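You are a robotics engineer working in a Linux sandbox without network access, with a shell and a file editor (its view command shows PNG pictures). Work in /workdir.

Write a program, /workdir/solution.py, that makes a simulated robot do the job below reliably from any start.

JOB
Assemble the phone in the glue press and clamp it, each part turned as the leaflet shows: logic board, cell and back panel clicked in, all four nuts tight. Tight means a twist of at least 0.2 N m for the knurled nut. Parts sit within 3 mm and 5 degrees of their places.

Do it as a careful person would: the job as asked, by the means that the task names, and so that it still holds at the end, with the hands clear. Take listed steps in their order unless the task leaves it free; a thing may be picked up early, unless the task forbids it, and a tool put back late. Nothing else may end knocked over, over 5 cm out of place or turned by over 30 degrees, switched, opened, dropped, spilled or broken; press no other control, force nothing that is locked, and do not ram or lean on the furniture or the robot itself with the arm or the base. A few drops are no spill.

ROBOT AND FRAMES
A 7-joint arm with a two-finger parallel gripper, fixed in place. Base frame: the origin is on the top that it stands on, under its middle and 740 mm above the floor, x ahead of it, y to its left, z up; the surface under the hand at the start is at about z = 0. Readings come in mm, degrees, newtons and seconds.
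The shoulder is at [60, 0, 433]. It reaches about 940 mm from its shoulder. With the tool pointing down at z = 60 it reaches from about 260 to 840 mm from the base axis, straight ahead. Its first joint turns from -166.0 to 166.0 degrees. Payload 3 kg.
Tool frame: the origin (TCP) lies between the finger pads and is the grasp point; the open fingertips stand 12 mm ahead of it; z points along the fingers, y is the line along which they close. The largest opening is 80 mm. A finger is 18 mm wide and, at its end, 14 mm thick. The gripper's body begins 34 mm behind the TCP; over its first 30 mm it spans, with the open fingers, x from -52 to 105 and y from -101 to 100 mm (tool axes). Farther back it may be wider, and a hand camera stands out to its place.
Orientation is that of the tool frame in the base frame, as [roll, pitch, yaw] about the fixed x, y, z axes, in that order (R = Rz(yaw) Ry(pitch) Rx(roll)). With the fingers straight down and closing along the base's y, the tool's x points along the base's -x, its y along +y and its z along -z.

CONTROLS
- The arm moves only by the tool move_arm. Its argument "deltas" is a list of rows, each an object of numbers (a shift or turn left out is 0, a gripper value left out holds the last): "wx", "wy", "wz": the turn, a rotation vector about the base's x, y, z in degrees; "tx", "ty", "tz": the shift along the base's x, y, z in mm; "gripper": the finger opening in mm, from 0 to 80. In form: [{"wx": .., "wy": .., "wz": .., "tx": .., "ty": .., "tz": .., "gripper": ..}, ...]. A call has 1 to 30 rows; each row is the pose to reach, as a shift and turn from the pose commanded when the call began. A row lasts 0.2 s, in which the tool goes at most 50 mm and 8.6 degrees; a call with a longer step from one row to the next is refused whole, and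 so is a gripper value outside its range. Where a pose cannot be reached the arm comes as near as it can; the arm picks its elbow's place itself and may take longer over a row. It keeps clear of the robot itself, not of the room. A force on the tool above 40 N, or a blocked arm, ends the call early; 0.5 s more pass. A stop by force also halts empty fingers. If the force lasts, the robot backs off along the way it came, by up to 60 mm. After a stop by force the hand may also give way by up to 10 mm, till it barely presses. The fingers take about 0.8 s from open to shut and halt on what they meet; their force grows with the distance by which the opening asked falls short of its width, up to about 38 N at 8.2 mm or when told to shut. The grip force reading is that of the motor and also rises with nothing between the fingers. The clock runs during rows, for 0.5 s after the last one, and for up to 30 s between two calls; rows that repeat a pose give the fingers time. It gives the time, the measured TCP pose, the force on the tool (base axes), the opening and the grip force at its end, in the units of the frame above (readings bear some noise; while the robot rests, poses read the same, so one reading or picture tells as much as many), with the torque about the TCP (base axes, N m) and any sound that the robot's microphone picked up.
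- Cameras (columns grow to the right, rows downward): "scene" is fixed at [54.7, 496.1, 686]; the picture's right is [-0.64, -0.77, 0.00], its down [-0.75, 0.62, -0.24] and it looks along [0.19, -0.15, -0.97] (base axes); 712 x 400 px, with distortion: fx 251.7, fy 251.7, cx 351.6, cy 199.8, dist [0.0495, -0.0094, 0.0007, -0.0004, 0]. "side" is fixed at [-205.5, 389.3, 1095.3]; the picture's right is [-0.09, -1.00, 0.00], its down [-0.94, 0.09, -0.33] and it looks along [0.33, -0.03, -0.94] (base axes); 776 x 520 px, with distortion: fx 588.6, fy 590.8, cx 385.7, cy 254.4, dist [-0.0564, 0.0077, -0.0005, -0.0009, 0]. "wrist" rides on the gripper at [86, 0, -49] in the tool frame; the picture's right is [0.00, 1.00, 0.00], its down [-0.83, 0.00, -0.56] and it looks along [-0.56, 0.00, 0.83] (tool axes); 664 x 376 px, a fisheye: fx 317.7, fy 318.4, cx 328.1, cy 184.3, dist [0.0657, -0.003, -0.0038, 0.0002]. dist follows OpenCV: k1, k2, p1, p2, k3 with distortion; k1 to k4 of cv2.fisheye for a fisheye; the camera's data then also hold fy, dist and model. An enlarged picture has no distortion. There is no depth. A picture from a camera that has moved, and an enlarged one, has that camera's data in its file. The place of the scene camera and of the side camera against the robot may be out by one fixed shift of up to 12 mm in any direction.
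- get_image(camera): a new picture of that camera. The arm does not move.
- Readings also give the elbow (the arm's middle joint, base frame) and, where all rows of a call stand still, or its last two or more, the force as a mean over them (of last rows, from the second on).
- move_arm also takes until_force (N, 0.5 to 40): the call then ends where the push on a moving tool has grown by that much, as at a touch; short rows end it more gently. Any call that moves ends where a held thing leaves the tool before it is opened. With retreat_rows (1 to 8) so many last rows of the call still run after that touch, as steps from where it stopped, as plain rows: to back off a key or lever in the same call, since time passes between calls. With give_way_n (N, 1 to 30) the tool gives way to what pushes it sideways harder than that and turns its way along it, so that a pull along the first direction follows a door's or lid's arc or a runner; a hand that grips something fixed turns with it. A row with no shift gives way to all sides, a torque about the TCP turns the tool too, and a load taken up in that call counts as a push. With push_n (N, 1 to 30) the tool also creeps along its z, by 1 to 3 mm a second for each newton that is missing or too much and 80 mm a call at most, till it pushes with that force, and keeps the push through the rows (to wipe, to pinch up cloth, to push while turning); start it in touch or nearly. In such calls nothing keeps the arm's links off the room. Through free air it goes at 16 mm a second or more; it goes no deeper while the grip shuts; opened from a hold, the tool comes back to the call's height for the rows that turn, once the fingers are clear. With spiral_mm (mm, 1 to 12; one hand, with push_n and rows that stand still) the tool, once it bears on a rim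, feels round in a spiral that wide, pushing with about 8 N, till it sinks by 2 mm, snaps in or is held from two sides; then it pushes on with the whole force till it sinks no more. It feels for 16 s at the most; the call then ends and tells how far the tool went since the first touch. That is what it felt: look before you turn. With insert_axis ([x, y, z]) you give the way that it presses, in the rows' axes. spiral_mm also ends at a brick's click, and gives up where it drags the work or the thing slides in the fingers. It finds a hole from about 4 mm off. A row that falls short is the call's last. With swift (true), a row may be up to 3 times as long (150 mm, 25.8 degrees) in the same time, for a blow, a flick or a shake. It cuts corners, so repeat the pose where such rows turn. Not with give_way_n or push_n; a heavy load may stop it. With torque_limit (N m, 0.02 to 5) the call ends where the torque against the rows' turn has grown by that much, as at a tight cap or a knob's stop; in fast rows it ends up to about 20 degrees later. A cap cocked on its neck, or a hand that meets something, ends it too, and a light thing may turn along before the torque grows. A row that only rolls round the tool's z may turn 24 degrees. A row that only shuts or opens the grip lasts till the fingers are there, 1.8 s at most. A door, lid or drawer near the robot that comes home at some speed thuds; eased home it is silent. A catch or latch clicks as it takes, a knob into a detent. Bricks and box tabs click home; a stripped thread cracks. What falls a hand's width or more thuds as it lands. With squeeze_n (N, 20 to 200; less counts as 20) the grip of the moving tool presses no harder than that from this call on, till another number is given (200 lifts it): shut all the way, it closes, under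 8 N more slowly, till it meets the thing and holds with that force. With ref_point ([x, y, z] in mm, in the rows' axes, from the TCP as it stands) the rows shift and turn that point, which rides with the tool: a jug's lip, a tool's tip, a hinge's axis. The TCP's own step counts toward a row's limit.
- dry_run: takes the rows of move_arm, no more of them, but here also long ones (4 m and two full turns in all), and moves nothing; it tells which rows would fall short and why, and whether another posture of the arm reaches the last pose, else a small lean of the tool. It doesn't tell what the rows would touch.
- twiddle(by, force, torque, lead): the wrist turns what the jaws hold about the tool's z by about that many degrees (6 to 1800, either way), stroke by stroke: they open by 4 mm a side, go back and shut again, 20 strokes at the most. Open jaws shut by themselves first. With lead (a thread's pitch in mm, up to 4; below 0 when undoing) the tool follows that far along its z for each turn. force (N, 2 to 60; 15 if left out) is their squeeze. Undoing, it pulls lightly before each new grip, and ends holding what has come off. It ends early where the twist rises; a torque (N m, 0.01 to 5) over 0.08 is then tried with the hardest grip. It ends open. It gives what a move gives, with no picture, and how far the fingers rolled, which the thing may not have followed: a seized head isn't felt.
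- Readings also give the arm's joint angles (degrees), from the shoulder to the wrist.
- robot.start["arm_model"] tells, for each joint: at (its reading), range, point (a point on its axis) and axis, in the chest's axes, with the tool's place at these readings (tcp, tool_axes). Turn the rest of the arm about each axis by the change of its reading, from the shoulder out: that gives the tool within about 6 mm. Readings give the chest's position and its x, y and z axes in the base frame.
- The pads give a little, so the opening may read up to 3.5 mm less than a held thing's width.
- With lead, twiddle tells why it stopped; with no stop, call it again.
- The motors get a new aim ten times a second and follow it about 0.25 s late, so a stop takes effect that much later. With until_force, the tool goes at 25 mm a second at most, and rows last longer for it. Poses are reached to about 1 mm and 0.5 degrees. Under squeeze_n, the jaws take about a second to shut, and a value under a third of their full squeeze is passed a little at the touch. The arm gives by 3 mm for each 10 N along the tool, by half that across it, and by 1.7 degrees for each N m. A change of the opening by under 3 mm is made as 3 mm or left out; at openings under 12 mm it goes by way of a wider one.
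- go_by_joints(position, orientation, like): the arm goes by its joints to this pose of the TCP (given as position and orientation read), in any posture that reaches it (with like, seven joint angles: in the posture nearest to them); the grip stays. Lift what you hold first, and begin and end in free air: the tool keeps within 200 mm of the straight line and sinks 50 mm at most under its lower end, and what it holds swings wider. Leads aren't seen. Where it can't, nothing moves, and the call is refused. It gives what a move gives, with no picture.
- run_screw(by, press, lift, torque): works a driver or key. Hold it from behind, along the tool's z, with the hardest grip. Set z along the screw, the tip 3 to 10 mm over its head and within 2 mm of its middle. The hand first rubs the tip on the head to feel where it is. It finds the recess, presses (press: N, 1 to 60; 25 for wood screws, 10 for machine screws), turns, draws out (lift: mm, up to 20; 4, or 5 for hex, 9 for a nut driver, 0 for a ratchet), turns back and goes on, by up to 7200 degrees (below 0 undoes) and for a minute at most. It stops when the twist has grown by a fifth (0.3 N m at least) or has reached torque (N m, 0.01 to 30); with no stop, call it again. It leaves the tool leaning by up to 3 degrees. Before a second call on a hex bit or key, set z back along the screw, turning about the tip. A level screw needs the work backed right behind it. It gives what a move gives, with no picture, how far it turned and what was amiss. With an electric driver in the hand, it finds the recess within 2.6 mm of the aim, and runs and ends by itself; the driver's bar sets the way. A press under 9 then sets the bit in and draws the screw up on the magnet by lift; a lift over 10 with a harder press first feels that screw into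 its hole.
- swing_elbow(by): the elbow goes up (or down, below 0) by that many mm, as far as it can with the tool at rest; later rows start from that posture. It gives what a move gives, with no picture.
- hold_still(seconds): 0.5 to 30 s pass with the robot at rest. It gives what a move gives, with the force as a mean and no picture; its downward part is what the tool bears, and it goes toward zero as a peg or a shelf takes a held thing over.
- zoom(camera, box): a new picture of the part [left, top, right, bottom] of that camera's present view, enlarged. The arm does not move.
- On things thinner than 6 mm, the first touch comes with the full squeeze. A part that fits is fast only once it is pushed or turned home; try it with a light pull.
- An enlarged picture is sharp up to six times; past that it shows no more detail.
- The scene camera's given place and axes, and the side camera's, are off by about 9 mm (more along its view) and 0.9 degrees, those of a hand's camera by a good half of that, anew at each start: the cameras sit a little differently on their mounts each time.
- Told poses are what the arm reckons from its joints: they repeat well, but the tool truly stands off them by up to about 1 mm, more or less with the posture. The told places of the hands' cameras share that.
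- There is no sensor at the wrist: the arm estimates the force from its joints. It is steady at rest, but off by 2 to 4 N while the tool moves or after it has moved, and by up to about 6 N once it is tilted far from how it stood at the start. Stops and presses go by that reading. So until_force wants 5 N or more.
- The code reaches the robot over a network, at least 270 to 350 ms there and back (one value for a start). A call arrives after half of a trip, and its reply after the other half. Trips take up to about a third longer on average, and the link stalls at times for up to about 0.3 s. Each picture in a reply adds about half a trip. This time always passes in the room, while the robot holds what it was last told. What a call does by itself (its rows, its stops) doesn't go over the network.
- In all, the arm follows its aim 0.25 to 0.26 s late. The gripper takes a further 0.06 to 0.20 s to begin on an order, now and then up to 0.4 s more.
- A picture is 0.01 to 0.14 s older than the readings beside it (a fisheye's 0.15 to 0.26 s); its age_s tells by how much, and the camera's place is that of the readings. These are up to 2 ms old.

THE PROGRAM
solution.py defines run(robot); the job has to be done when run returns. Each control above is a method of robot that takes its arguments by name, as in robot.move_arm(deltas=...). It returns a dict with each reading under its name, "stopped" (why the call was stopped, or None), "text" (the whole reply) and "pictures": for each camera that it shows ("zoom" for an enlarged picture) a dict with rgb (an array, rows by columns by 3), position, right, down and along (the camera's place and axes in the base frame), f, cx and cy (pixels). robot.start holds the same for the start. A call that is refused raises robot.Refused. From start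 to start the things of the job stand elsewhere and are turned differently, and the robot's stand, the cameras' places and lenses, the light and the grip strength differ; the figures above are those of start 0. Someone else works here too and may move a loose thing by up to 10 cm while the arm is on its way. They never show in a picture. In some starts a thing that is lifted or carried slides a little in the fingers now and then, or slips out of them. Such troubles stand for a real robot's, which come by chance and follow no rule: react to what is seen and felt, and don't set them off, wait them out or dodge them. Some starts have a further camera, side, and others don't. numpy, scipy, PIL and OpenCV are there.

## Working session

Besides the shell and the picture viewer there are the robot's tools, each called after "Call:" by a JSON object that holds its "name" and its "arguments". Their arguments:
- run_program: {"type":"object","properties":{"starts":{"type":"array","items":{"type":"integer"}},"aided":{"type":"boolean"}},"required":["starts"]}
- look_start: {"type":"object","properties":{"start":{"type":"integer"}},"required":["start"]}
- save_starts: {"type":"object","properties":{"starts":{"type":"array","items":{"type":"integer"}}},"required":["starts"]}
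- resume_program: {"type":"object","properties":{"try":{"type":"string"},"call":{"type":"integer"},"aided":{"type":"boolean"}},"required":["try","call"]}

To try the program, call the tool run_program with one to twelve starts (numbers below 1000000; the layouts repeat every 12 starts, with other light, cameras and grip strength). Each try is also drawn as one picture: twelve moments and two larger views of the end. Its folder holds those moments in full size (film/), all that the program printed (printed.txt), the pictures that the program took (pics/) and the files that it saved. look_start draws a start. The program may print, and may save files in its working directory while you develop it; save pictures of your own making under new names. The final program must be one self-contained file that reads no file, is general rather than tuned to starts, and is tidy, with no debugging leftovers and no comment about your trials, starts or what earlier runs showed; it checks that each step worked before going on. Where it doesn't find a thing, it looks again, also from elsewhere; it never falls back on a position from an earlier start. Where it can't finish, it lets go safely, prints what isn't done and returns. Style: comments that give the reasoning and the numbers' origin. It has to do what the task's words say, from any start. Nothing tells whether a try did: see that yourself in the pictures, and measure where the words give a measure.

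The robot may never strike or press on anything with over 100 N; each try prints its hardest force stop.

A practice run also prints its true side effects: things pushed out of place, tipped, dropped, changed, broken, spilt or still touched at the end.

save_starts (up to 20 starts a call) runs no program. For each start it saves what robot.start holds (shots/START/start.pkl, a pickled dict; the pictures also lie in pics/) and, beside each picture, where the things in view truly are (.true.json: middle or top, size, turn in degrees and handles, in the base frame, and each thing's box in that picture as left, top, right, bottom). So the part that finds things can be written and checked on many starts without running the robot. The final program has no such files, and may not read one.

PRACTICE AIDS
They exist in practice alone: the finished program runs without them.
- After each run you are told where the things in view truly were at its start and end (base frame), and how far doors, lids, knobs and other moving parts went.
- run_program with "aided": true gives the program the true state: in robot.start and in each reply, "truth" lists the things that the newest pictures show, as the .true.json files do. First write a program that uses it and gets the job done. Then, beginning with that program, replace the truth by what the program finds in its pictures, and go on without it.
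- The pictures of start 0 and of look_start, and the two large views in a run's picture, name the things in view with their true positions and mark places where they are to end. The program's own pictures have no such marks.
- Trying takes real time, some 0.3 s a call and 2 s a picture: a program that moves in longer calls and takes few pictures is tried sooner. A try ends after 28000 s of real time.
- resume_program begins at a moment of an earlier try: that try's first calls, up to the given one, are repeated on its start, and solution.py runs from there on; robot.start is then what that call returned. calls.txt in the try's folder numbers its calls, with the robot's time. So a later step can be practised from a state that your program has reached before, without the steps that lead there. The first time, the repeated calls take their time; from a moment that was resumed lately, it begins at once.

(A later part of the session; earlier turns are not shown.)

```bash
cd /workdir && sed -n 140,240p src/f_find.py; cat src/f_stray.py; cat src/e_arm.py
```

```text
def find_press(view, middle, extent):
    """The press's pose, either way round, and the share of its edges that the picture bears out."""
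    found = [fit(PRESS.shape, place, [view], (5, 5, 8, 0.5, 0.5, 1.5), enough=0.9, tries=12)
             for score, place in search(PRESS, view, middle, extent, 0, 2) if score > 0.25]
    return surest(found + [(None, 0.0)])


def surest(found):
    return max(found, key=lambda f: f[1])


def better(first, second, margin=0.08):
    """The second finding if it is clearly the surer one, else the first."""
    return second if second[1] > first[1] + margin else first


def judge(kind, guess, views, screen, spread, tries):
    """The pose that the edges give, and how sure that is by edges and colours, 0 to 1."""
    place, support = fit(kind.shape, guess, views, spread, screen, 0.8, tries)
    return place, support * paint_match(kind, place, views, screen) ** 0.5


def upright(kind, place):
    return pose(*(apply(place, kind.middle) - kind.middle), yaw_of(place))


def examine(kind, guess, views, screen, enough=0.7):
    """The pose of a thing near the guess and how sure that is. Short of enough, it may be tipped."""
    level, loose = (3, 3, 5, 1, 1, 4), (3, 3, 4, 10, 10, 5)
    best = judge(kind, upright(kind, guess), views, screen, level, 4)
    if kind.period == 360:
        best = surest([best, judge(kind, upright(kind, best[0]) @ pose(yaw=180), views, screen, level, 4)])
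    if 0.12 < best[1] < enough or tilt_of(guess) > 5:
        starts = [guess] + [kind.turned(upright(kind, best[0]), pose(yaw=yaw)[:3, 0] * tip)
                            for tip in ((15,) if kind.period else (22, 48)) for yaw in range(0, 360, 45)]
        tipped = surest(judge(kind, start, views, screen, loose, 1) for start in starts)
        best = better(best, surest([tipped, judge(kind, tipped[0], views, screen, loose, 5)]))
    return best


def slides(shape, grip, view, radius):
    """The poses to which a held shape has most likely slid. The pads let it shift in their plane and pivot."""
    blur, hits = round(max(1, 0.25 * view.scale(grip[:3, 3])), 1), []
    field = edge_field(view.tones(blur) * np.float32(blur))
    shifts = np.dstack(np.meshgrid(np.arange(-10, 10, 0.6), np.arange(-7, 7, 0.6))) @ grip[:3, (0, 2)].T
    for pivot in np.arange(-33, 33, min(3, 45 / radius)):       # its ends move by 0.8 mm a step
        turned = grip @ twist(turn=(0, pivot, 0))
        points, along = shape.seen(apply(inv(turned), view.eye), shape.length / 250)
        points, along = apply(turned, points), along @ turned[:3, :3].T
        keep = view.shows(points)
        scores = agreement(view, field, points[keep] + shifts[:, :, None], along[keep]).sum(2) / (keep.sum() + 10)
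        hits += [(score, shifted(turned, shifts[at])) for score, at in peaks(scores, 3, 2, 0.05)]
    return [place for _, place in sorted(hits, key=lambda hit: -hit[0])[:8]]


def find_held(kind, place, grip, view):
    """The pose of a thing that was at the place in the fingers, and how sure that is. `grip` is between the pads."""
    shape = Shape().add(kind.shape, inv(grip) @ place)

    def weigh(start, spread, tries):
        moved, support = fit(shape, start, [view], spread, None, 0.8, tries)
        moved = moved @ inv(grip) @ place
        return moved, support * paint_match(kind, moved, [view], None) ** 0.25

    still = weigh(grip, (0.5, 1, 0.3, 1, 1, 1.5), 4)
    if still[1] > 0.8:
        return still
    slid = [weigh(start, (0.7, 0.7, 0.7, 1, 2, 1.5), 2) for start in slides(shape, grip, view, kind.radius)]
    return better(still, surest(slid + [still]), 0.06)


def showing(views, point, screen):
    return [view for view in views if view.shows(point[None], screen, 10)[0]]


def sightings(kind, views, screen, doubt):
    """The likeliest places of the things of a kind as they are laid out. doubt(place) lowers the score of a place."""
    hits = [(place, score * doubt(place)) for view in views
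            for score, place in search(kind, view, *view.field(), kind.level, kind.count + 3)
            if showing([view], apply(place, kind.middle), screen)]
    found = []
    for guess, score in sorted(hits, key=lambda hit: -hit[1]):
        if score < 0.2 or len(found) == kind.count + 4 or sum(sure > 0.6 for _, sure in found) == kind.count:
            break
        middle = apply(guess, kind.middle)
        if all(norm((middle - apply(place, kind.middle))[:2]) > 0.6 * min(kind.size[:2]) for place, _ in found):
            enough = 0.55 if len(found) < kind.count else 0
            place, sure = examine(kind, guess, showing(views, middle, screen), screen, enough)
            found.append((place, sure * score ** 0.5))
    return [place for place, sure in sorted(found, key=lambda f: -f[1])[:kind.count] if sure > 0.25]


def bareness(views, grid):
    """For each point of a level grid, the number of cells to the nearest edge or unseen point."""
    edges = np.ones(grid.shape[:2])
    for view in views:
        # Edges are widened, for raised ones are displaced. Glare makes speckles, but not in all the pictures.
        seen = cv2.dilate(np.abs(edge_field(sample(view.tones(3), view.project(grid)))), np.ones((3, 3)))
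        edges = np.minimum(edges, np.where(view.shows(grid.reshape(-1, 3)).reshape(edges.shape), seen, 1))
    return cv2.distanceTransform(np.pad(np.uint8(edges < 0.6), 1), cv2.DIST_L2, 5)[1:-1, 1:-1]
# ----------------------------------------------------------------------------
# Searching for a thing that has fallen or been moved. It may lie any way up, among the others.
# ----------------------------------------------------------------------------


def unexplained(view, known):
    """A mask of the picture without the fingers and without the edges of the known things."""
    mask = np.ones(view.rgb.shape[:2], np.float32)
    points = known.seen(view.eye, 0.5)[0]
    points = points[view.inside(view.project(points))]
    for point, uv in zip(points, np.rint(view.project(points)).astype(int).tolist()):
        cv2.circle(mask, uv, int(0.3 * view.scale(point) + 2), 0, -1)
    for corners in view.hand.corners:
        cv2.fillConvexPoly(mask, cv2.convexHull(np.rint(view.project(corners)).astype(np.int32)), 0)
    return mask


def grain(kind):
    """The mm to a pixel at which a thing is searched for: it is then some 20 pixels across."""
    return np.sqrt(kind.size[:2].prod()) / 20


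def attitudes(kind):
    """Turns for every way a thing can lie, less those that look alike, in sets that span 90 degrees of yaw."""
    tips = [twist(turn=pose(yaw=side)[:3, 0] * tip) for tip in np.arange(0, 180 / len(kind.ups) + 1, 22.5)
            for side in np.arange(0, kind.period or 1, 360 / max(1, 4 * round(4 * np.sin(np.radians(tip)))))]
    steps = round(0.4 * norm(kind.size) / grain(kind))        # its ends move by 2 pixels a step
    yaws = np.array([pose(yaw=90 * k / steps) for k in range(4 * steps)])
    return (yaws @ np.array(tips)[:, None])[..., :3, :3].reshape(-1, steps, 3, 3)


def sketches(kind, turns, middle, eye, step):
    """The thing's edges at each turn: points, directions and weights."""
    e = np.array(kind.shape.edges)
    counts = (np.linalg.norm(e[:, 3:6] - e[:, :3], axis=1) / step).astype(int) + 1
    k = np.repeat(np.arange(len(e)), counts)
    points, along = kind.shape.spots(k, np.concatenate([(np.arange(n) + 0.5) / n for n in counts]))
    to_eye = ((eye - middle) @ turns + kind.middle)[:, None] - points
    first, second = ((to_eye * e[k, i:i + 3]).sum(-1) > 0 for i in (6, 9))
    weights = (first ^ second) + (first & second) * (1 - e[k, 12]) / 2      # an outline shows more surely
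    turns = turns.transpose(0, 2, 1)
    return middle + (points - kind.middle) @ turns, along @ turns, weights


class Matcher:
    """Matches a kind of thing with the part of a picture that lies within `reach` mm of a point."""

    def __init__(self, kind, view, mask, middle, reach):
        self.kind, self.view, self.middle = kind, view, middle
        self.pixel, self.centre = grain(kind) * view.scale(middle), view.project(middle)
        self.size = fft.next_fast_len(int((2.2 * reach + 1.2 * norm(kind.size)) / grain(kind)))
        ticks = (np.arange(self.size) - self.size // 2) * self.pixel
        self.uv = self.centre + np.dstack(np.meshgrid(ticks, ticks))
        tones = sample(view.tones(round(max(0.6, 0.5 * self.pixel), 1)), self.uv)
        # Its outline has its own colour beside it.
        own = cv2.dilate(np.float32(likeness(chroma(np.exp(tones) - 40), kind.under)), np.ones((5, 5), np.uint8))
        free = sample(cv2.blur(mask, (int(self.pixel) + 1,) * 2), self.uv) * view.inside(self.uv)
        self.spectrum = fft.fft2(edge_field(tones) * free * (0.3 + 0.7 * own))

    def pixels(self, points):
        """Rows and columns, from the middle."""
        return np.moveaxis(np.rint((self.view.project(points) - self.centre) / self.pixel).astype(int), -1, 0)[::-1]

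    def scores(self, turns):
        """For each turn, a map of how much edge the thing explains there. An edge under 0.3 counts against it."""
        points, along, weights = sketches(self.kind, turns, self.middle, self.view.eye, 0.7 * grain(self.kind))
        (rows, columns), normals = self.pixels(points), self.view.normals(points, along)[1] @ (1, 1j)
        kernels = np.zeros((len(turns), self.size, self.size), np.complex64)
        for weight in (0.5, 1):         # edges that fall on one pixel count once
            i, j = np.nonzero(weights == weight)
            kernels[i, rows[i, j], columns[i, j]] = weight * normals[i, j] ** 2
        length = np.abs(kernels).sum((1, 2), keepdims=True)
        return fft.ifft2(self.spectrum * fft.fft2(kernels).conj()).real - 0.3 * length


def suspects(kind, view, known, level):
    """Scores and points, at about that level, where a wide picture may show the thing."""
    middle, extent = view.field()
    matcher = Matcher(kind, view, unexplained(view, known), np.r_[middle, level], 0.42 * extent)
    best = np.zeros((matcher.size,) * 2, np.float32)
    for turns in attitudes(kind):
        best = np.maximum(best, matcher.scores(turns).max(0))
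    return [(score, view.meet(matcher.uv[at], level)) for score, at in peaks(best, 14, 8, 8)]


def merit(kind, place, views, masks, screen):
    """How well the pictures bear out a pose by edges that nothing known explains, and by colours. About 1 at best."""
    hiding, step, gain = Shape().add(screen, edges=False).add(kind.shape, place, False), grain(kind) / 3, 0
    for view, mask in zip(views, masks):
        drawn = sketches(kind, place[None, :3, :3], apply(place, kind.middle), view.eye, step)
        points, along, weights = (part[0] for part in drawn)
        weights *= view.shows(points, hiding, 6) * np.linalg.norm(np.cross(along, unit(view.eye - points)), axis=1)
        uv, reach = view.project(points), max(2.5, 0.5 * view.scale(place[:3, 3]))
        found, _, clear = view.find_edges(points, along, reach)
        hits = np.minimum(1, 2 * clear) * np.exp(-(np.linalg.norm(found - uv, axis=1) / (0.7 * reach)) ** 4)
        # By chance some four in ten find an edge.
        gain += weights @ np.where(sample(mask, uv) > 0.5, hits - 0.4, -0.05) * step / 0.6
    # It can't lie inside another thing, but it may have knocked one a little aside.
    points = apply(place, kind.skin * 0.8 + kind.middle * 0.2)
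    sunk = (np.minimum(screen.distance(points), points[:, 2]) < -1).mean()
    outline = 2 * kind.size[:2].sum()
    return gain / len(views) / outline * paint_match(kind, place, views, screen) / (1 + (6 * sunk) ** 2)


def locate(kind, middle, reach, views, screen, known):
    """The pose of a thing whose middle is within reach of a point, from close pictures, and its merit."""
    ticks = np.arange(-reach, reach, grain(kind))
    spots = middle + np.stack(np.meshgrid(ticks, ticks, ticks), -1).reshape(-1, 3)
    spots = spots[(spots[:, 2] > 0) & (np.linalg.norm(spots - middle, axis=1) < reach)]
    masks = [unexplained(view, known) for view in views]
    matchers = [Matcher(kind, view, mask, middle, reach) for view, mask in zip(views, masks)]
    lookups = [(matcher, *(matcher.pixels(spots) + matcher.size // 2) % matcher.size) for matcher in matchers]
    guesses = []
    for turns in attitudes(kind):
        scores = sum(matcher.scores(turns)[:, rows, columns] for matcher, rows, columns in lookups)
        i, j = np.unravel_index(scores.argmax(), scores.shape)
        place = np.eye(4)
        place[:3, :3], place[:3, 3] = turns[i], spots[j] - turns[i] @ kind.middle
        guesses.append((place, scores[i, j]))

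    def weigh(guess):
        place = fit(kind.shape, guess, views, (grain(kind) + 1,) * 3 + (8, 8, 8), screen, 0.85, 2)[0]
        return place, merit(kind, place, views, masks, screen)

    best = surest(weigh(guess) for guess, _ in sorted(guesses, key=lambda guess: -guess[1])[:20])
    # Turned over, its body has the same outline.
    body = kind.shape.boxes[0].mean(0)
    for _ in range(2):
        best = surest([best] + [weigh(best[0] @ twist(body, 180 * axis) @ twist(-body)) for axis in np.eye(3)])
    return best
# ----------------------------------------------------------------------------
# The arm: its geometry, and the calls that move it.
# ----------------------------------------------------------------------------

TIP = 12.0      # the fingertips stand this far ahead of the TCP
MOUNT = np.array([[0, -0.8269, -0.5624, 86], [1, 0, 0, 0], [0, -0.5624, 0.8269, -48.6], [0, 0, 0, 1]])


def hand(at, yaw, pitch=0.0, roll=0.0):
    """A tool pose with the fingers down and the camera's side toward yaw; pitch swings the fingers that way."""
    return pose(*at, yaw) @ np.diag([1.0, -1, -1, 1]) @ twist(turn=(0, pitch, 0)) @ twist(turn=(roll, 0, 0))


def jaw_middle(gap):
    """The jaws' middle wanders along the tool's y as they open, as pictures of the fingers show."""
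    return -0.018 * gap


def between(a, b, share):
    m = twist(turn=turn_between(a, b) * share) @ a
    m[:3, 3] = a[:3, 3] + (b[:3, 3] - a[:3, 3]) * share
    return m


def finger_screen(gap):
    """The fingers in the tool frame, a little oversize, as something that hides."""
    s = Shape()
    for i in (1, -1):
        for thick, z0, z1 in ((15.5, -7, 12.5), (27, -34, -7)):
            s.prism(rect(19.5, thick + 1, 0, jaw_middle(gap) + i * (gap / 2 + thick / 2 - 0.5)), z0, z1, "")
    return s


class Trouble(Exception):
    """A step did not work."""


class Arm:
    def __init__(self, robot):
        self.robot = robot
        self.fix = np.eye(4)            # of the wrist camera on its mount
        self.lens = View(robot.start["pictures"]["wrist"])
        self.snaps = 0                  # clicks heard so far
        self.note(robot.start)
        self.aim = self.tcp             # the pose last commanded: rows count from it

    def note(self, reply):
        self.reply = reply
        self.tcp = np.eye(4)
        self.tcp[:3, :3] = Rotation.from_euler("xyz", reply["orientation"], degrees=True).as_matrix()
        self.tcp[:3, 3] = reply["position"]
        self.joints = np.array(reply["joint angles"], float)
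        self.gap = reply["finger_gap"]
        self.snaps += any(line.startswith("heard") and "snap" in line for line in reply["text"].splitlines())
        if "left the tool" in (reply.get("stopped") or ""):
            self.aim = self.tcp
            raise Trouble("it has slipped out of the fingers")
        return reply

    def rows(self, poses):
        return [dict(zip(("tx", "ty", "tz", "wx", "wy", "wz"),
                         np.r_[p[:3, 3] - self.aim[:3, 3], turn_between(self.aim, p)].tolist())) for p in poses]

    def move(self, *goals, step=45.0, turn=8.0, gap=None, rest=1, **options):
        """Go through the poses in straight lines, so many mm and degrees a row. True if the arm got to the last."""
        path = [self.aim]
        for goal in goals:
            last = path[-1]
            n = int(max(norm(goal[:3, 3] - last[:3, 3]) / step, norm(turn_between(last, goal)) / turn)) + 1
            path += [between(last, goal, (k + 1) / n) for k in range(n)]
        path = path[1:] + [path[-1]] * rest
        while path:
            part, path = path[:30], path[30:]
            rows = [row if gap is None else dict(row, gripper=float(gap)) for row in self.rows(part)]
            reply = self.note(self.robot.move_arm(deltas=rows, **options))
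            if reply["stopped"] or "out of reach" in reply["text"]:
                self.aim = self.tcp
                return False
            self.aim = part[-1]
        return True

    def grip(self, gap):
        return self.move(self.aim, gap=gap)

    def feel(self, goal, step, force=7.0):
        """Go toward the goal; True if something is touched first. The force is noisy, so a touch has to repeat."""
        last = None
        for _ in range(6):
            if self.move(goal, step=step, until_force=force):
                return False
            if last is not None and norm(self.tcp[:3, 3] - last) < 0.7:
                break
            last, step = self.tcp[:3, 3], min(step, 1.5)
        return True

    def settle(self, goal, back, within):
        """Come to the goal more exactly than one move does; True if something is touched first.

        The joints stick, so each new try, aimed off by what the last one missed, starts from 3 mm back.
        """
        aim = goal
        for tries in range(5):
            if tries:
                self.move(shifted(aim, 3 * unit(back)), rest=0)
            if self.feel(aim, 2):
                return True
            miss = self.tcp[:3, 3] - goal[:3, 3]
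            if norm(miss) < within:
                break
            aim = shifted(aim, -0.8 * miss)
        return False

    def go_by_joints(self, goal, like):
        try:
            self.note(self.robot.go_by_joints(
                position=goal[:3, 3].tolist(), like=np.asarray(like, float).tolist(),
                orientation=Rotation.from_matrix(goal[:3, :3]).as_euler("xyz", degrees=True).tolist()))
        except self.robot.Refused:
            return False
        there = not self.reply["stopped"] and norm(self.tcp[:3, 3] - goal[:3, 3]) < 3
        self.aim = goal if there else self.tcp
        return there

    def look(self, point, field):
        """An enlarged picture from the wrist camera that takes in `field` mm round the point."""
        self.lens.camera = self.tcp @ MOUNT @ self.fix
        half = np.clip(field / 2 * self.lens.scale(point), self.lens.size[0] / 12, 200)    # sharp up to six times
        middle = np.clip(self.lens.project(np.asarray(point, float)), (half, 20), self.lens.size - (half, 20))
        box = np.r_[middle - (half, 20), middle + (half, 20)]
        picture = self.robot.zoom(camera="wrist", box=[int(b) for b in box])["pictures"]["zoom"]
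        return View(picture, self.fix, Shape().add(finger_screen(self.gap), self.tcp, False))
```

```bash
cd /workdir && cat dev/lib2.py | head -80; cat dev/hook.py | head -150
```

```text
exec(open('/workdir/dev/lib.py').read())
KN={k.name:k for k in KINDS}
def load_view(d,no):
    d=d if d.startswith('/') else '/workdir/runs/'+d
    x=pickle.load(open(f'{d}/views/{no}.pkl','rb')); v=View.__new__(View); v.__dict__.update(x); v._tones={}; v.hand=Shape(); v.hand.solids=x['solids']; v.hand.boxes=x['boxes']
    v.rgb=cv2.imread(f'{d}/views/{no}.png')[:,:,::-1].copy(); return v
def state_room(d,n):
    st=pickle.load(open(f'/workdir/runs/{d}/state{n}.pkl','rb')); room=Room(load(f"/workdir/shots/{int(d.split('start')[1])%12}/start.pkl"))
    room.press=st['press']; room.trays.__dict__.update(st.get('trays',{})); room.beyond.__dict__.update(st['beyond'])
    for n,p,i in st['things']:
        t=Thing(KN[n],p); t.seat=None if i is None else STEPS[i][1]; room.things.append(t)
    return room
def show(d,nos,w=440):
    ims=[cv2.resize(load_view(d,n).rgb[:,:,::-1],(w,w),interpolation=cv2.INTER_AREA) if isinstance(n,int) else cv2.resize(n,(w,w),interpolation=cv2.INTER_AREA) for n in nos]
    for im,n in zip(ims,nos):
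        if isinstance(n,int): cv2.putText(im,str(n),(5,20),0,.6,(0,255,255),1)
    c=min(len(ims),max(1,1400//w)); ims+=[ims[0]*0]*(-len(ims)%c)
    cv2.imwrite('/workdir/v/a.png',np.vstack([np.hstack(ims[i:i+c]) for i in range(0,len(ims),c)]))
import re
def drops(run):
    """(dir, view number, kind, centre, tilt, yaw) of each drop"""
    out=[]
    for d in sorted(glob.glob(f'/workdir/runs/{run}*')):
        for l in open(d+'/log.txt'):
            m=re.search(r'## DROPPED (.*) from \[(.*?)\] press.*TRUE \[(.*?)\] t (\d+) y (\S+) (\d+)',l)
            if m: out.append((d.split('/')[-1],int(m[6]),KN[m[1]],np.array(eval(m[3])),int(m[4]),float(m[5]),np.array(m[2].split(),float)))
    return out
def crop(v,p,mm,w=220,im=None):
    uv=v.project(np.array(p,float)); r=mm/2*v.scale(np.array(p,float))
    M=np.array([[w/2/r,0,w/2-uv[0]*w/2/r],[0,w/2/r,w/2-uv[1]*w/2/r]])
    return cv2.warpAffine(v.rgb[:,:,::-1].copy() if im is None else im,M,(w,w),flags=cv2.INTER_AREA)
def sheet(ims,labels,c=6):
    for im,t in zip(ims,labels): cv2.putText(im,t,(3,14),0,.45,(0,255,255),1)
    ims=ims+[ims[0]*0]*(-len(ims)%c); cv2.imwrite('/workdir/v/a.png',np.vstack([np.hstack(ims[i:i+c]) for i in range(0,len(ims),c)]))
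def viewnos(d): return sorted(int(f.split('/')[-1][:-4]) for f in glob.glob(f'/workdir/runs/{d}/views/*.pkl'))
def statenos(d): return sorted(int(f.split('state')[-1][:-4]) for f in glob.glob(f'/workdir/runs/{d}/state*.pkl'))
def close_cases(run):
    """pairs of close views taken of (supposed) strays: dir, nos, kind, aim point, truth or None"""
    out=[]
    for d in sorted(glob.glob(f'/workdir/runs/{run}*')):
        dd=d.split('/')[-1]; V=viewnos(dd); kind=None; pend=None
        for l in open(d+'/log.txt'):
            b=l[12:].strip()
            if not l[:4].strip().isdigit(): continue
            n=int(l[:4])
            m=re.match(r'(take|seek|## DROPPED) (%s)'%'|'.join(KN),b)
            if m: kind=KN[m[2]]
            nos=None
            m=re.match(r'measure -> (\w+) \[(\d+), (\d+)\].*TRUE',b)
            if m: nos=[int(m[2]),int(m[3])]
            if b.startswith('!! WRONG') or b.startswith('!! SEEK'): nos=[x for x in V if x>n][:2]
            if not nos or len(nos)<2: continue
            vs=[pickle.load(open(f'{d}/views/{x}.pkl','rb')) for x in nos]
            rays=[(v['camera'][:3,3],unit(v['camera'][:3,:3]@np.r_[(v['size']/2-v['centre'])/v['f'],1])) for v in vs]
            A=sum(np.eye(3)-np.outer(r,r) for e,r in rays)
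            if np.linalg.eigvalsh(A)[0]<.01: continue
            p=np.linalg.solve(A,sum((np.eye(3)-np.outer(r,r))@e for e,r in rays))
            if norm(p-rays[0][0])>230 or abs(p[2]-20)>60: continue
            T=sorted((x for x in vs[-1]['truth'] if x['name']==TN[kind.name]),key=lambda x:norm(x['centre']-p))
            T=T[0] if T and norm(T[0]['centre']-p)<12+kind.radius/3 else None
            out.append((dd,nos,kind,p,T))
    return out
# ---- development hook: logging, checkpoints ----
import pickle,time,os,functools,traceback,glob
np.set_printoptions(precision=2,suppress=True,linewidth=200)
def sh(T): return np.r_[T[:3,3],Rotation.from_matrix(T[:3,:3]).as_euler('xyz',degrees=True)]
class G: n=0; t=0; log=None; depth=0; job=None; views=0; truth=[]; t0=time.time(); last=None
def L(*a): G.log.write(f'{G.n:4d} {G.t:6.0f} '+' '*G.depth+' '.join(f'{x:.2f}' if isinstance(x,(float,np.floating)) else str(x) for x in a)+'\n'); G.log.flush()
class Spy:
    def __init__(s,r): s.r=r; s.start=r.start; s.Refused=r.Refused
    def __getattr__(s,k):
        def f(**kw):
            try: x=getattr(s.r,k)(**kw)
            except s.r.Refused as e: L('!REFUSED',k,str(e)[:30],G.q,np.round(kw.get('like',0)),np.round(kw.get('position',0))); raise
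            G.n+=1; G.t=x.get('time',G.t); G.last=x; G.q=x.get('joint angles',getattr(G,'q',0))
            if x.get('truth'): G.truth=x['truth']
            odd=[l[:110] for l in x['text'].split('\n') if l.startswith('heard') or 'out of reach' in l]
            st=x.get('stopped')
            if st or odd:
                calm=st and ('as much as was asked' in st or 'torque grew' in st)
                L('.' if calm and not odd else '!',k,(st or '')[:25 if calm else 150] if not calm else st[-22:],odd or '',np.array(x['position']),np.array(x['ft_force']),'gap',x['finger_gap'],*(('tq',x['wrist_torque'],x['grasp_force']) if 'torque_limit' in kw else ()))
            return x
        return f
def trace(cls,name,pre=None,post=None):
    old=getattr(cls,name)
    @functools.wraps(old)
    def new(*a,**k):
        if pre: L(name,*pre(*a,**k))
        G.depth+=bool(pre); t=time.process_time()
        try: r=old(*a,**k)
        except Exception as e:
            G.depth-=bool(pre); L('!',name,'raised',repr(e)); raise
        G.depth-=bool(pre)
        said=post and post(r,*a,**k)
        if said is not None: L(name,'->',*said,f'[{time.process_time()-t:.0f}s]' if time.process_time()-t>4 else '')
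        return r
    setattr(cls,name,new)
_look=Arm.look
def look(s,point,field):
    v=_look(s,point,field); v.no=G.n
    d={k:x for k,x in v.__dict__.items() if k not in('_tones','hand','rgb')}; d.update(solids=v.hand.solids,boxes=v.hand.boxes,tcp=s.tcp,truth=G.truth)
    os.makedirs('views',exist_ok=True); pickle.dump(d,open(f'views/{G.n}.pkl','wb')); cv2.imwrite(f'views/{G.n}.png',v.rgb[:,:,::-1],[cv2.IMWRITE_PNG_COMPRESSION,1])
    return v
Arm.look=look
FITS=[]
_fit=fit
def fit(shape,guess,views,spread,screen=None,enough=.8,tries=8):
    r=_fit(shape,guess,views,spread,screen,enough,tries); FITS.append(r); return r
_judge=judge
def judge(*a):
    r=_judge(*a); SURE.append(r[1]); return r
SURE=[]
def sup(): s=[round(f[1],2) for f in FITS[-3:]]; n=len(FITS); FITS.clear(); u=max(SURE,default=0); SURE.clear(); return f'sup{s}/{n} sure {u:.2f}'
def wy(w): return 'NONE' if w.tool is None else f'cost {w.cost:.1f} lean {180-tilt_of(w.tool):.0f} drop {w.drop:.1f} q {np.round(w.joints).astype(int)}'
TN={'chassis':'phone chassis','camera':'rear camera','buzzer':'buzzer motor','speaker':'ringer speaker','port board':'port board','logic board':'logic board','cell':'pouch cell','back panel':'back panel','pressure plate':'pressure plate','bar':'clamp bar','sleeve':'stop sleeve','nut':'knurled nut'}
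def trus(kind,near): return sorted((x for x in G.truth if x['name']==TN[kind.name]),key=lambda x:norm(x['centre']-near))
def tru(t): return ''.join(f"TRUE {np.array(x['centre']).astype(int)} t{x['tilt']} y{x['yaw']:.0f}" for x in trus(t.kind,t.middle)[:1])
def nos(V): return [v.no for v in V]
trace(Planner,'way_to_take',None,lambda r,s,t,p=None:(wy(r[0]),'w',r[1],'' if r[0].tool is None else sh(inv(t.place)@r[0].tool).round()))
trace(Planner,'way_to_put',None,lambda r,*a:(wy(r),))
trace(Planner,'way_to_touch',None,lambda r,s,p,*a:(wy(r),'' if r.tool is None else sh(inv(s.room.press)@r.tool).round(1)))
trace(Planner,'way_to_turn',None,lambda r,*a:(wy(r[0]),len(r[1])))
trace(Scout,'measure',None,lambda r,s,t,V:(r,nos(V),sh(t.place),sup(),tru(t) if t.stray else ''))
trace(Scout,'measure_press',None,lambda r,s,V,i:(r,nos(V),sh(s.room.press)[[0,1,2,5]],sup()))
trace(Scout,'calibrate_camera',None,lambda r,s:(sh(s.arm.fix),sh(s.room.press),sup()))
trace(Scout,'survey',None,lambda r,s,*a:(nos(s.overview),[(t.kind.name[:4],*sh(t.place)[[0,1,2,5]].round().astype(int).tolist(),int(tilt_of(t.place))) for t in s.room.things],sup()))
def trup(k,p): return ''.join(f"TRUE {np.array(x['centre']).astype(int)} t{x['tilt']} y{x['yaw']:.0f}" for x in trus(k,p)[:1])
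trace(Scout,'locate',None,lambda r,s,k,p,V,*a:(nos(V),p.round(),'none' if r[0] is None else f'{apply(r[0],k.middle).round()} t{tilt_of(r[0]):.0f} merit {r[1]:.2f}',trup(k,p)))
trace(Scout,'leads',lambda s,k,V:(nos(V),),lambda r,*a:(np.round(r).tolist(),))
trace(Scout,'tie_heights',None,lambda r,s,x:(x,))
trace(Scout,'seek',lambda s,k:(k.name,None if s.last_seen is None else s.last_seen[:3,3]),lambda r,s,k:('FOUND',s.room.things[-1].middle.round(),round(tilt_of(s.room.things[-1].place)),tru(s.room.things[-1]),sup()))
trace(Scout,'find_press_again',lambda s:())
_mh=Scout.measure_hold
def mh(s):
    h=s.pilot.hold; r=_mh(s); L('measure_hold ->',r,[G.n],sh(inv(h)@s.pilot.hold),sup()); return r
Scout.measure_hold=mh
trace(Arm,'settle',None,lambda r,s,g,b,w:(r,s.tcp[:3,3]-g[:3,3],turn_between(g,s.tcp)))
trace(Hands,'take',lambda s,t,p:(t.kind.name,))
trace(Hands,'grasp',None,lambda r,s,*a:('gap',s.arm.gap,s.width,s.arm.reply['grasp_force']))
trace(Hands,'put',lambda s,seat:())
trace(Hands,'set_aside',lambda s,g=None:())
trace(Hands,'release',lambda s,w,p,seat=None:(sh(inv(p)@s.arm.tcp@s.pilot.hold),))
trace(Hands,'inspect',None,lambda r,s,t,V:(nos(V),None if r is None else sh(r),sup()))
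trace(Hands,'drag',lambda s,t:())
trace(Hands,'tip_over',lambda s:())
trace(Hands,'slide',lambda s,w,x,st:(x,))
trace(Planner,'way_to_tip',None,lambda r,s,t,h,*a:(wy(r),'' if r.tool is None else tipped_by(t.kind,r.tool@h)))
trace(Hands,'touch',None,lambda r,s,*a:(tips_height(s.arm.tcp)-s.room.press[2,3],))
trace(Hands,'stands_proud',None,lambda r,*a:(r,))
trace(Hands,'clicks',None,lambda r,*a:(r,))
trace(Hands,'rub',lambda s,t,o,c:(c,))
trace(Hands,'tighten',lambda s,n:(),lambda r,s,n:(n.turned,))
trace(Pilot,'route',None,lambda r,s,a,b,c:(len(r),a.round(),b.round()) if len(r)>2 or not r else None)
KN={k.name:k for k in KINDS}
def save_state(j):
    seats=[s for k,s in STEPS]
    st=dict(n=G.n,fix=j.arm.fix,aim=j.arm.aim,press=j.room.press,trays=j.room.trays.__dict__,beyond=j.room.beyond.__dict__,left=len(j.to_do),overview=nos(j.scout.overview),dir=getattr(G,'dir',os.getcwd()),
      things=[(t.kind.name,t.place,next((i for i,s in enumerate(seats) if s is t.seat),None)) for t in j.room.things])
    pickle.dump(st,open(f'state{G.n}.pkl','wb'))
def load_view(d,no):
    x=pickle.load(open(f'{d}/views/{no}.pkl','rb')); v=View.__new__(View); v.__dict__.update(x); v._tones={}; v.hand=Shape(); v.hand.solids=x['solids']; v.hand.boxes=x['boxes']
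    v.rgb=cv2.imread(f'{d}/views/{no}.png')[:,:,::-1].copy(); return v
def load_state(j,st):
    j.arm.fix=st['fix']; j.room.press=st['press']; j.room.trays.__dict__.update(st.get('trays',{})); j.room.beyond.__dict__.update(st['beyond']); j.to_do=j.to_do[len(j.to_do)-st['left']:]; j.arm.aim=st['aim']
    for n,p,i in st['things']:
        t=Thing(KN[n],p); t.seat=None if i is None else STEPS[i][1]; j.room.things.append(t)
    j.scout.overview=[load_view(st['dir'],no) for no in st['overview']]; G.dir=st['dir']
STOP_AT=0
class Todo(list):
    def pop(s,k):
        r=list.pop(s,k); save_state(G.job); L('== done',r[0],f'real {time.time()-G.t0:.0f} cpu {time.process_time():.0f}')
        if len(s)<=STOP_AT: s.clear()
        return r
_work=Job.work
def work(j):
    G.job=j; j.to_do=Todo(j.to_do); save_state(j); L('== start',f'real {time.time()-G.t0:.0f} cpu {time.process_time():.0f}'); _work(j)
Job.work=work
_run=run
def run(robot):
    G.log=open('log.txt','w'); spy=Spy(robot)
    try:
        if 'pictures' in robot.start and 'wrist' in robot.start['pictures'] and robot.start['time']==0: return _run(spy)
        d,n=open('/workdir/dev/resume.txt').read().split(); st=pickle.load(open(f'/workdir/runs/{d}/state{n}.pkl','rb')); G.n=int(n)
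        s0=pickle.load(open(f"/workdir/shots/{int(d.split('start')[1])%12}/start.pkl",'rb'))
        spy.start=dict(s0,**{k:v for k,v in robot.start.items() if k!='pictures'}); spy.start['pictures']=spy.get_image(camera='wrist')['pictures']
        j=Job(spy); load_state(j,st); j.work(); j.finish()
    except Exception:
        L(traceback.format_exc()); print(traceback.format_exc()[-600:])
```

```bash
cd /workdir && grep "passed its limit" runs/033*/log.txt | sed 's/move_arm stopped in//; s/(the readings are from after the stop); the commanded pose is now the measured one//' | cut -c1-190 | grep -v start70; ls runs/033_start69; grep cost /tmp/made.txt | cut -c1-300; wc -l /tmp/made.txt
```

```text
runs/033_start61/log.txt: 160    336 !  row 22: the force on the tool passed its limit at 40 N   [402.2  98.4  34.2] [-0.4  1.1  2. ] gap 0.00
runs/033_start61/log.txt: 161    337 !  row 4: the force on the tool passed its limit at 40 N   [402.3  98.3  34.4] [-1.1  0.2 -0.2] gap 0.00
runs/033_start62/log.txt: 184    371 !  row 22: the force on the tool passed its limit at 40 N   [ 406.1 -215.8   35. ] [-0.9  0.1 -0.1] gap 0.00
runs/033_start63/log.txt: 173    344 !  row 22: the force on the tool passed its limit at 40 N   [404.2  99.5  35. ] [-0.3  2.   4.3] gap 0.00
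runs/033_start65/log.txt: 189    384 !  row 19: the force on the tool passed its limit at 40 N   [403.1  98.6  35. ] [-0.6 -1.4  0.4] gap 0.00
runs/033_start65/log.txt: 190    386 !  row 3: the force on the tool passed its limit at 40 N   [403.4  98.5  34.6] [0.5 0.  1.8] gap 0.00
runs/033_start67/log.txt: 179    351 !  row 21: the force on the tool passed its limit at 40 N   [ 220.9 -250.4   35.3] [ 0.9 -0.5  2.2] gap 0.00
runs/033_start69/log.txt: 319    627 !  row 22: the force on the tool passed its limit at 42 N   [ 451.6 -232.6   40.1] [-0.9 -0.3  6.8] gap 0.30
runs/033_start69/log.txt: 340    674 !  row 22: the force on the tool passed its limit at 41 N   [ 453.4 -232.    39.7] [-0.2 -0.3  7.3] gap 0.00
runs/033_start69/log.txt: 445    912 !  row 22: the force on the tool passed its limit at 42 N   [ 452.8 -232.3   40. ] [ 0.3 -0.6  6.8] gap 0.00
runs/033_start71/log.txt: 197    396 !  row 21: the force on the tool passed its limit at 40 N   [404.   99.9  35.2] [-0.5 -0.6  0.1] gap 0.00
calls.txt
film
film.png
log.txt
pics
printed.txt
solution.py
state104.pkl
state1071.pkl
state1143.pkl
state1171.pkl
state1195.pkl
state1211.pkl
state1231.pkl
state135.pkl
state170.pkl
state206.pkl
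state241.pkl
state272.pkl
state34.pkl
state531.pkl
state568.pkl
state599.pkl
state627.pkl
state662.pkl
state698.pkl
state70.pkl
state722.pkl
state743.pkl
state771.pkl
state795.pkl
state823.pkl
state855.pkl
state923.pkl
state999.pkl
views
21 L0 cell base [213. 822.] press [-421.  -18.   18.] r 836 stand 200 easel 200 cost inf alone 2
66 L0 sleeve base [179. 130.] press [270. -53.  20.] r 176 stand 32 easel 200 cost inf alone inf
80 L0 cell base [248. 818.] press [-418.   18.   18.] r 840 stand 200 easel 200 cost inf alone 2
91 /tmp/made.txt
```

```bash
cd /workdir && grep -n "back panel\|go home" runs/033_start69/log.txt | head -20; cat dev/seg.py
```

```text
143: 272    534 take back panel
307: 489   1015 seek back panel [ 450.63 -231.24   23.63]
310: 493   1019 take back panel
333: 531   1092 == done back panel in its place real 1137 cpu 128
"""python3 dev/seg.py RUNDIR from to : log lines, shortened"""
import sys,re
a,b=int(sys.argv[2]),int(sys.argv[3]); pat=sys.argv[4] if len(sys.argv)>4 else None
for l in open(f'/workdir/runs/{sys.argv[1]}/log.txt'):
    try: n=int(l[:4])
    except: continue
    if a<=n<=b:
        s=re.sub(r'\s+',' ',l[:4]+l[11:]).replace('[ ','[').replace('. ',' ').replace('.]',']')
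        s=re.sub(r'sup\[.*?\]/\d+ ','',s); s=re.sub(r' q \[.*?\]','',s)
        if pat and not re.search(pat,s): continue
        if 'raised' in s or s.strip().split(' ',1)[-1].startswith(('route','take ','put')): continue
        print(s[:170])
```

```bash
cd /workdir && python3 dev/seg.py 033_start69 272 532 | cut -c1-150 | grep -v "along as the tool\|way_to_touch\|measure_press" | head -110
```

```text
 272 clicks -> True 
 272 == done cell in its place real 720 cpu 92 
 272 way_to_take -> cost 7.2 lean 8 drop 0.0 w 58.00 [54 -1 11 180 8 0] 
 276 measure -> True [276] [868.61 -229.25 15.5 -0.02 0.38 -166.63] sure 0.97 
 278 measure -> True [276, 278] [868.68 -229.36 16.15 -0.01 0.18 -166.6 ] sure 0.97 
 281 settle -> False [-0.11 0.21 -0.21] [0.04 0.19 0.12] 
 283 grasp -> gap 57.00 58.00 36.80 
 283 way_to_put -> cost 5.1 lean 8 drop 9.8 
 287 measure_hold -> True [287] [1.09 0.06 -28.52 -0.64 -25.88 -0.11] sure 0.00 
 287 way_to_put -> cost 12.8 lean 34 drop 10.3 
 288 !REFUSED go_by_joints it found no way there; nothing [-49.4, 26.8, 12.2, 151.9, 34.8, 1.0, -73.5] [-55 31 16 142 139 22 -182] [386 -229 79] 
 289 !REFUSED go_by_joints it found no way there; nothing [-48.2, 24.5, 11.0, 152.7, 34.4, 2.6, -72.8] [-55 31 16 142 139 22 -182] [386 -229 79] 
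 292 measure_hold -> True [292] [-8.17 -0.31 -0.71 0.07 -0.09 0.1 ] sure 0.00 
 292 way_to_put -> cost 11.2 lean 34 drop 6.1 
 294 measure_hold -> True [294] [-0.06 -0.11 0.16 0.01 0.08 0.11] sure 0.00 
 305 settle -> False [-0.09 -0.1 0.26] [-0 0.21 -0.19] 
 306 release [0.22 0.14 5.61 0 -0.11 -0.19] 
 309 inspect -> [309] [-1.28 -2.1 0.75 3.03 -3.5 -2.85] sure 0.48 
 315 touch -> 27.75 
 319 ! move_arm stopped in row 22: the force on the tool passed its limit at 42 N (the readings are from after the stop); the commanded pose is now th
 320 clicks -> False 
 324 inspect -> [322, 324] [-0.34 0.2 -0.97 -0.51 -1.03 0.23] sure 0.48 
 324 rub 0 
 324 slide [-1.19 0.72 0 ] 
 329 touch -> 27.96 
 336 touch -> 27.87 
 340 ! move_arm stopped in row 22: the force on the tool passed its limit at 41 N (the readings are from after the stop); the commanded pose is now th
 341 clicks -> False 
 345 inspect -> [343, 345] [-0.15 0.03 -0.72 -0.73 -1.57 0.14] sure 0.52 
 345 rub 1 
 345 slide [1.46 -1.37 0 ] 
 350 touch -> 28.05 
 357 touch -> 28.15 
 362 clicks -> False 
 366 inspect -> [364, 366] [1.87 2.61 2.85 0.08 -3.91 -2.83] sure 0.60 
 366 rub 2 
 366 slide [-0.14 2 0 ] 
 371 touch -> 28.16 
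 378 touch -> 28.16 
 383 clicks -> False 
 387 inspect -> [385, 387] [0.15 0.04 -0.33 0.11 -1.31 0.05] sure 0.49 
 387 rub 3 
 387 slide [-1.26 -1.55 0 ] 
 392 touch -> 28.04 
 399 touch -> 28.04 
 404 clicks -> False 
 408 inspect -> [406, 408] [1.06 1.47 0.71 -4.06 -1.01 0.07] sure 0.47 
 408 rub 4 
 408 slide [1.66 2.27 0 ] 
 413 touch -> 28.17 
 420 touch -> 28.07 
 425 clicks -> False 
 429 inspect -> [427, 429] [1.9 0.33 -0.46 0.05 -0.74 0.01] sure 0.50 
 429 rub 5 
 429 slide [-1.64 1.15 0 ] 
 434 touch -> 28.12 
 441 touch -> 28.12 
 445 ! move_arm stopped in row 22: the force on the tool passed its limit at 42 N (the readings are from after the stop); the commanded pose is now th
 446 clicks -> False 
 450 inspect -> [448, 450] [2.74 1.22 2.96 0.38 -5.62 -2.61] sure 0.64 [4s] 
 450 rub 6 
 450 slide [3.66 1.61 0 ] 
 455 touch -> 28.38 
 462 touch -> 28.37 
 467 clicks -> False 
 471 inspect -> [469, 471] [-0.12 0.25 -0.51 -0.11 -1.04 0.11] sure 0.47 
 471 rub 7 
 471 slide [1.03 1.71 0 ] 
 476 touch -> 28.25 
 483 touch -> 28.25 
 488 clicks -> False 
 489 seek back panel [450.63 -231.24 23.63] 
 493 locate -> [491, 493] [451 -231 24] [436 -232 28] t4 merit 0.65 TRUE [436 -232 28] t4 y178 [7s] 
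 493 seek -> FOUND [436 -232 28] 4 TRUE [436 -232 28] t4 y178 sure 0.00 [8s] 
 493 way_to_take -> cost 0.2 lean 4 drop 0.0 w 58.00 [0 -1 10 180 0 0] 
 496 measure -> True [496] [436.43 -231.29 27.22 -0.18 -3.94 177.31] sure 0.97 TRUE [436 -232 28] t4 y178 
 498 measure -> True [496, 498] [436.28 -231.19 27.44 0.21 -3.53 177.32] sure 0.94 TRUE [436 -232 28] t4 y178 
 505 settle -> False [0.15 0.04 -0.11] [-0.1 -0.13 -0.12] 
 508 grasp -> gap 57.00 58.00 36.80 
 508 way_to_put -> cost 0.0 lean 0 drop 0.0 
 512 measure_hold -> True [512] [0.12 -1.5 0.07 -0.65 0.11 0.76] sure 0.00 
 517 settle -> False [-0.25 0.08 -0.13] [0.04 -0.16 0.32] 
 519 release [0.13 0.19 3.17 -0.14 0.16 0.02] 
 522 inspect -> [522] [0.94 0.33 1.5 -1.25 0.14 -0.05] sure 0.81 
 527 touch -> 26.07 
 531 clicks -> True 
 531 == done back panel in its place real 1137 cpu 128 
 531 way_to_take -> cost 0.2 lean 2 drop 0.0 w 57.00 [0 -1 15 180 0 0] 
```

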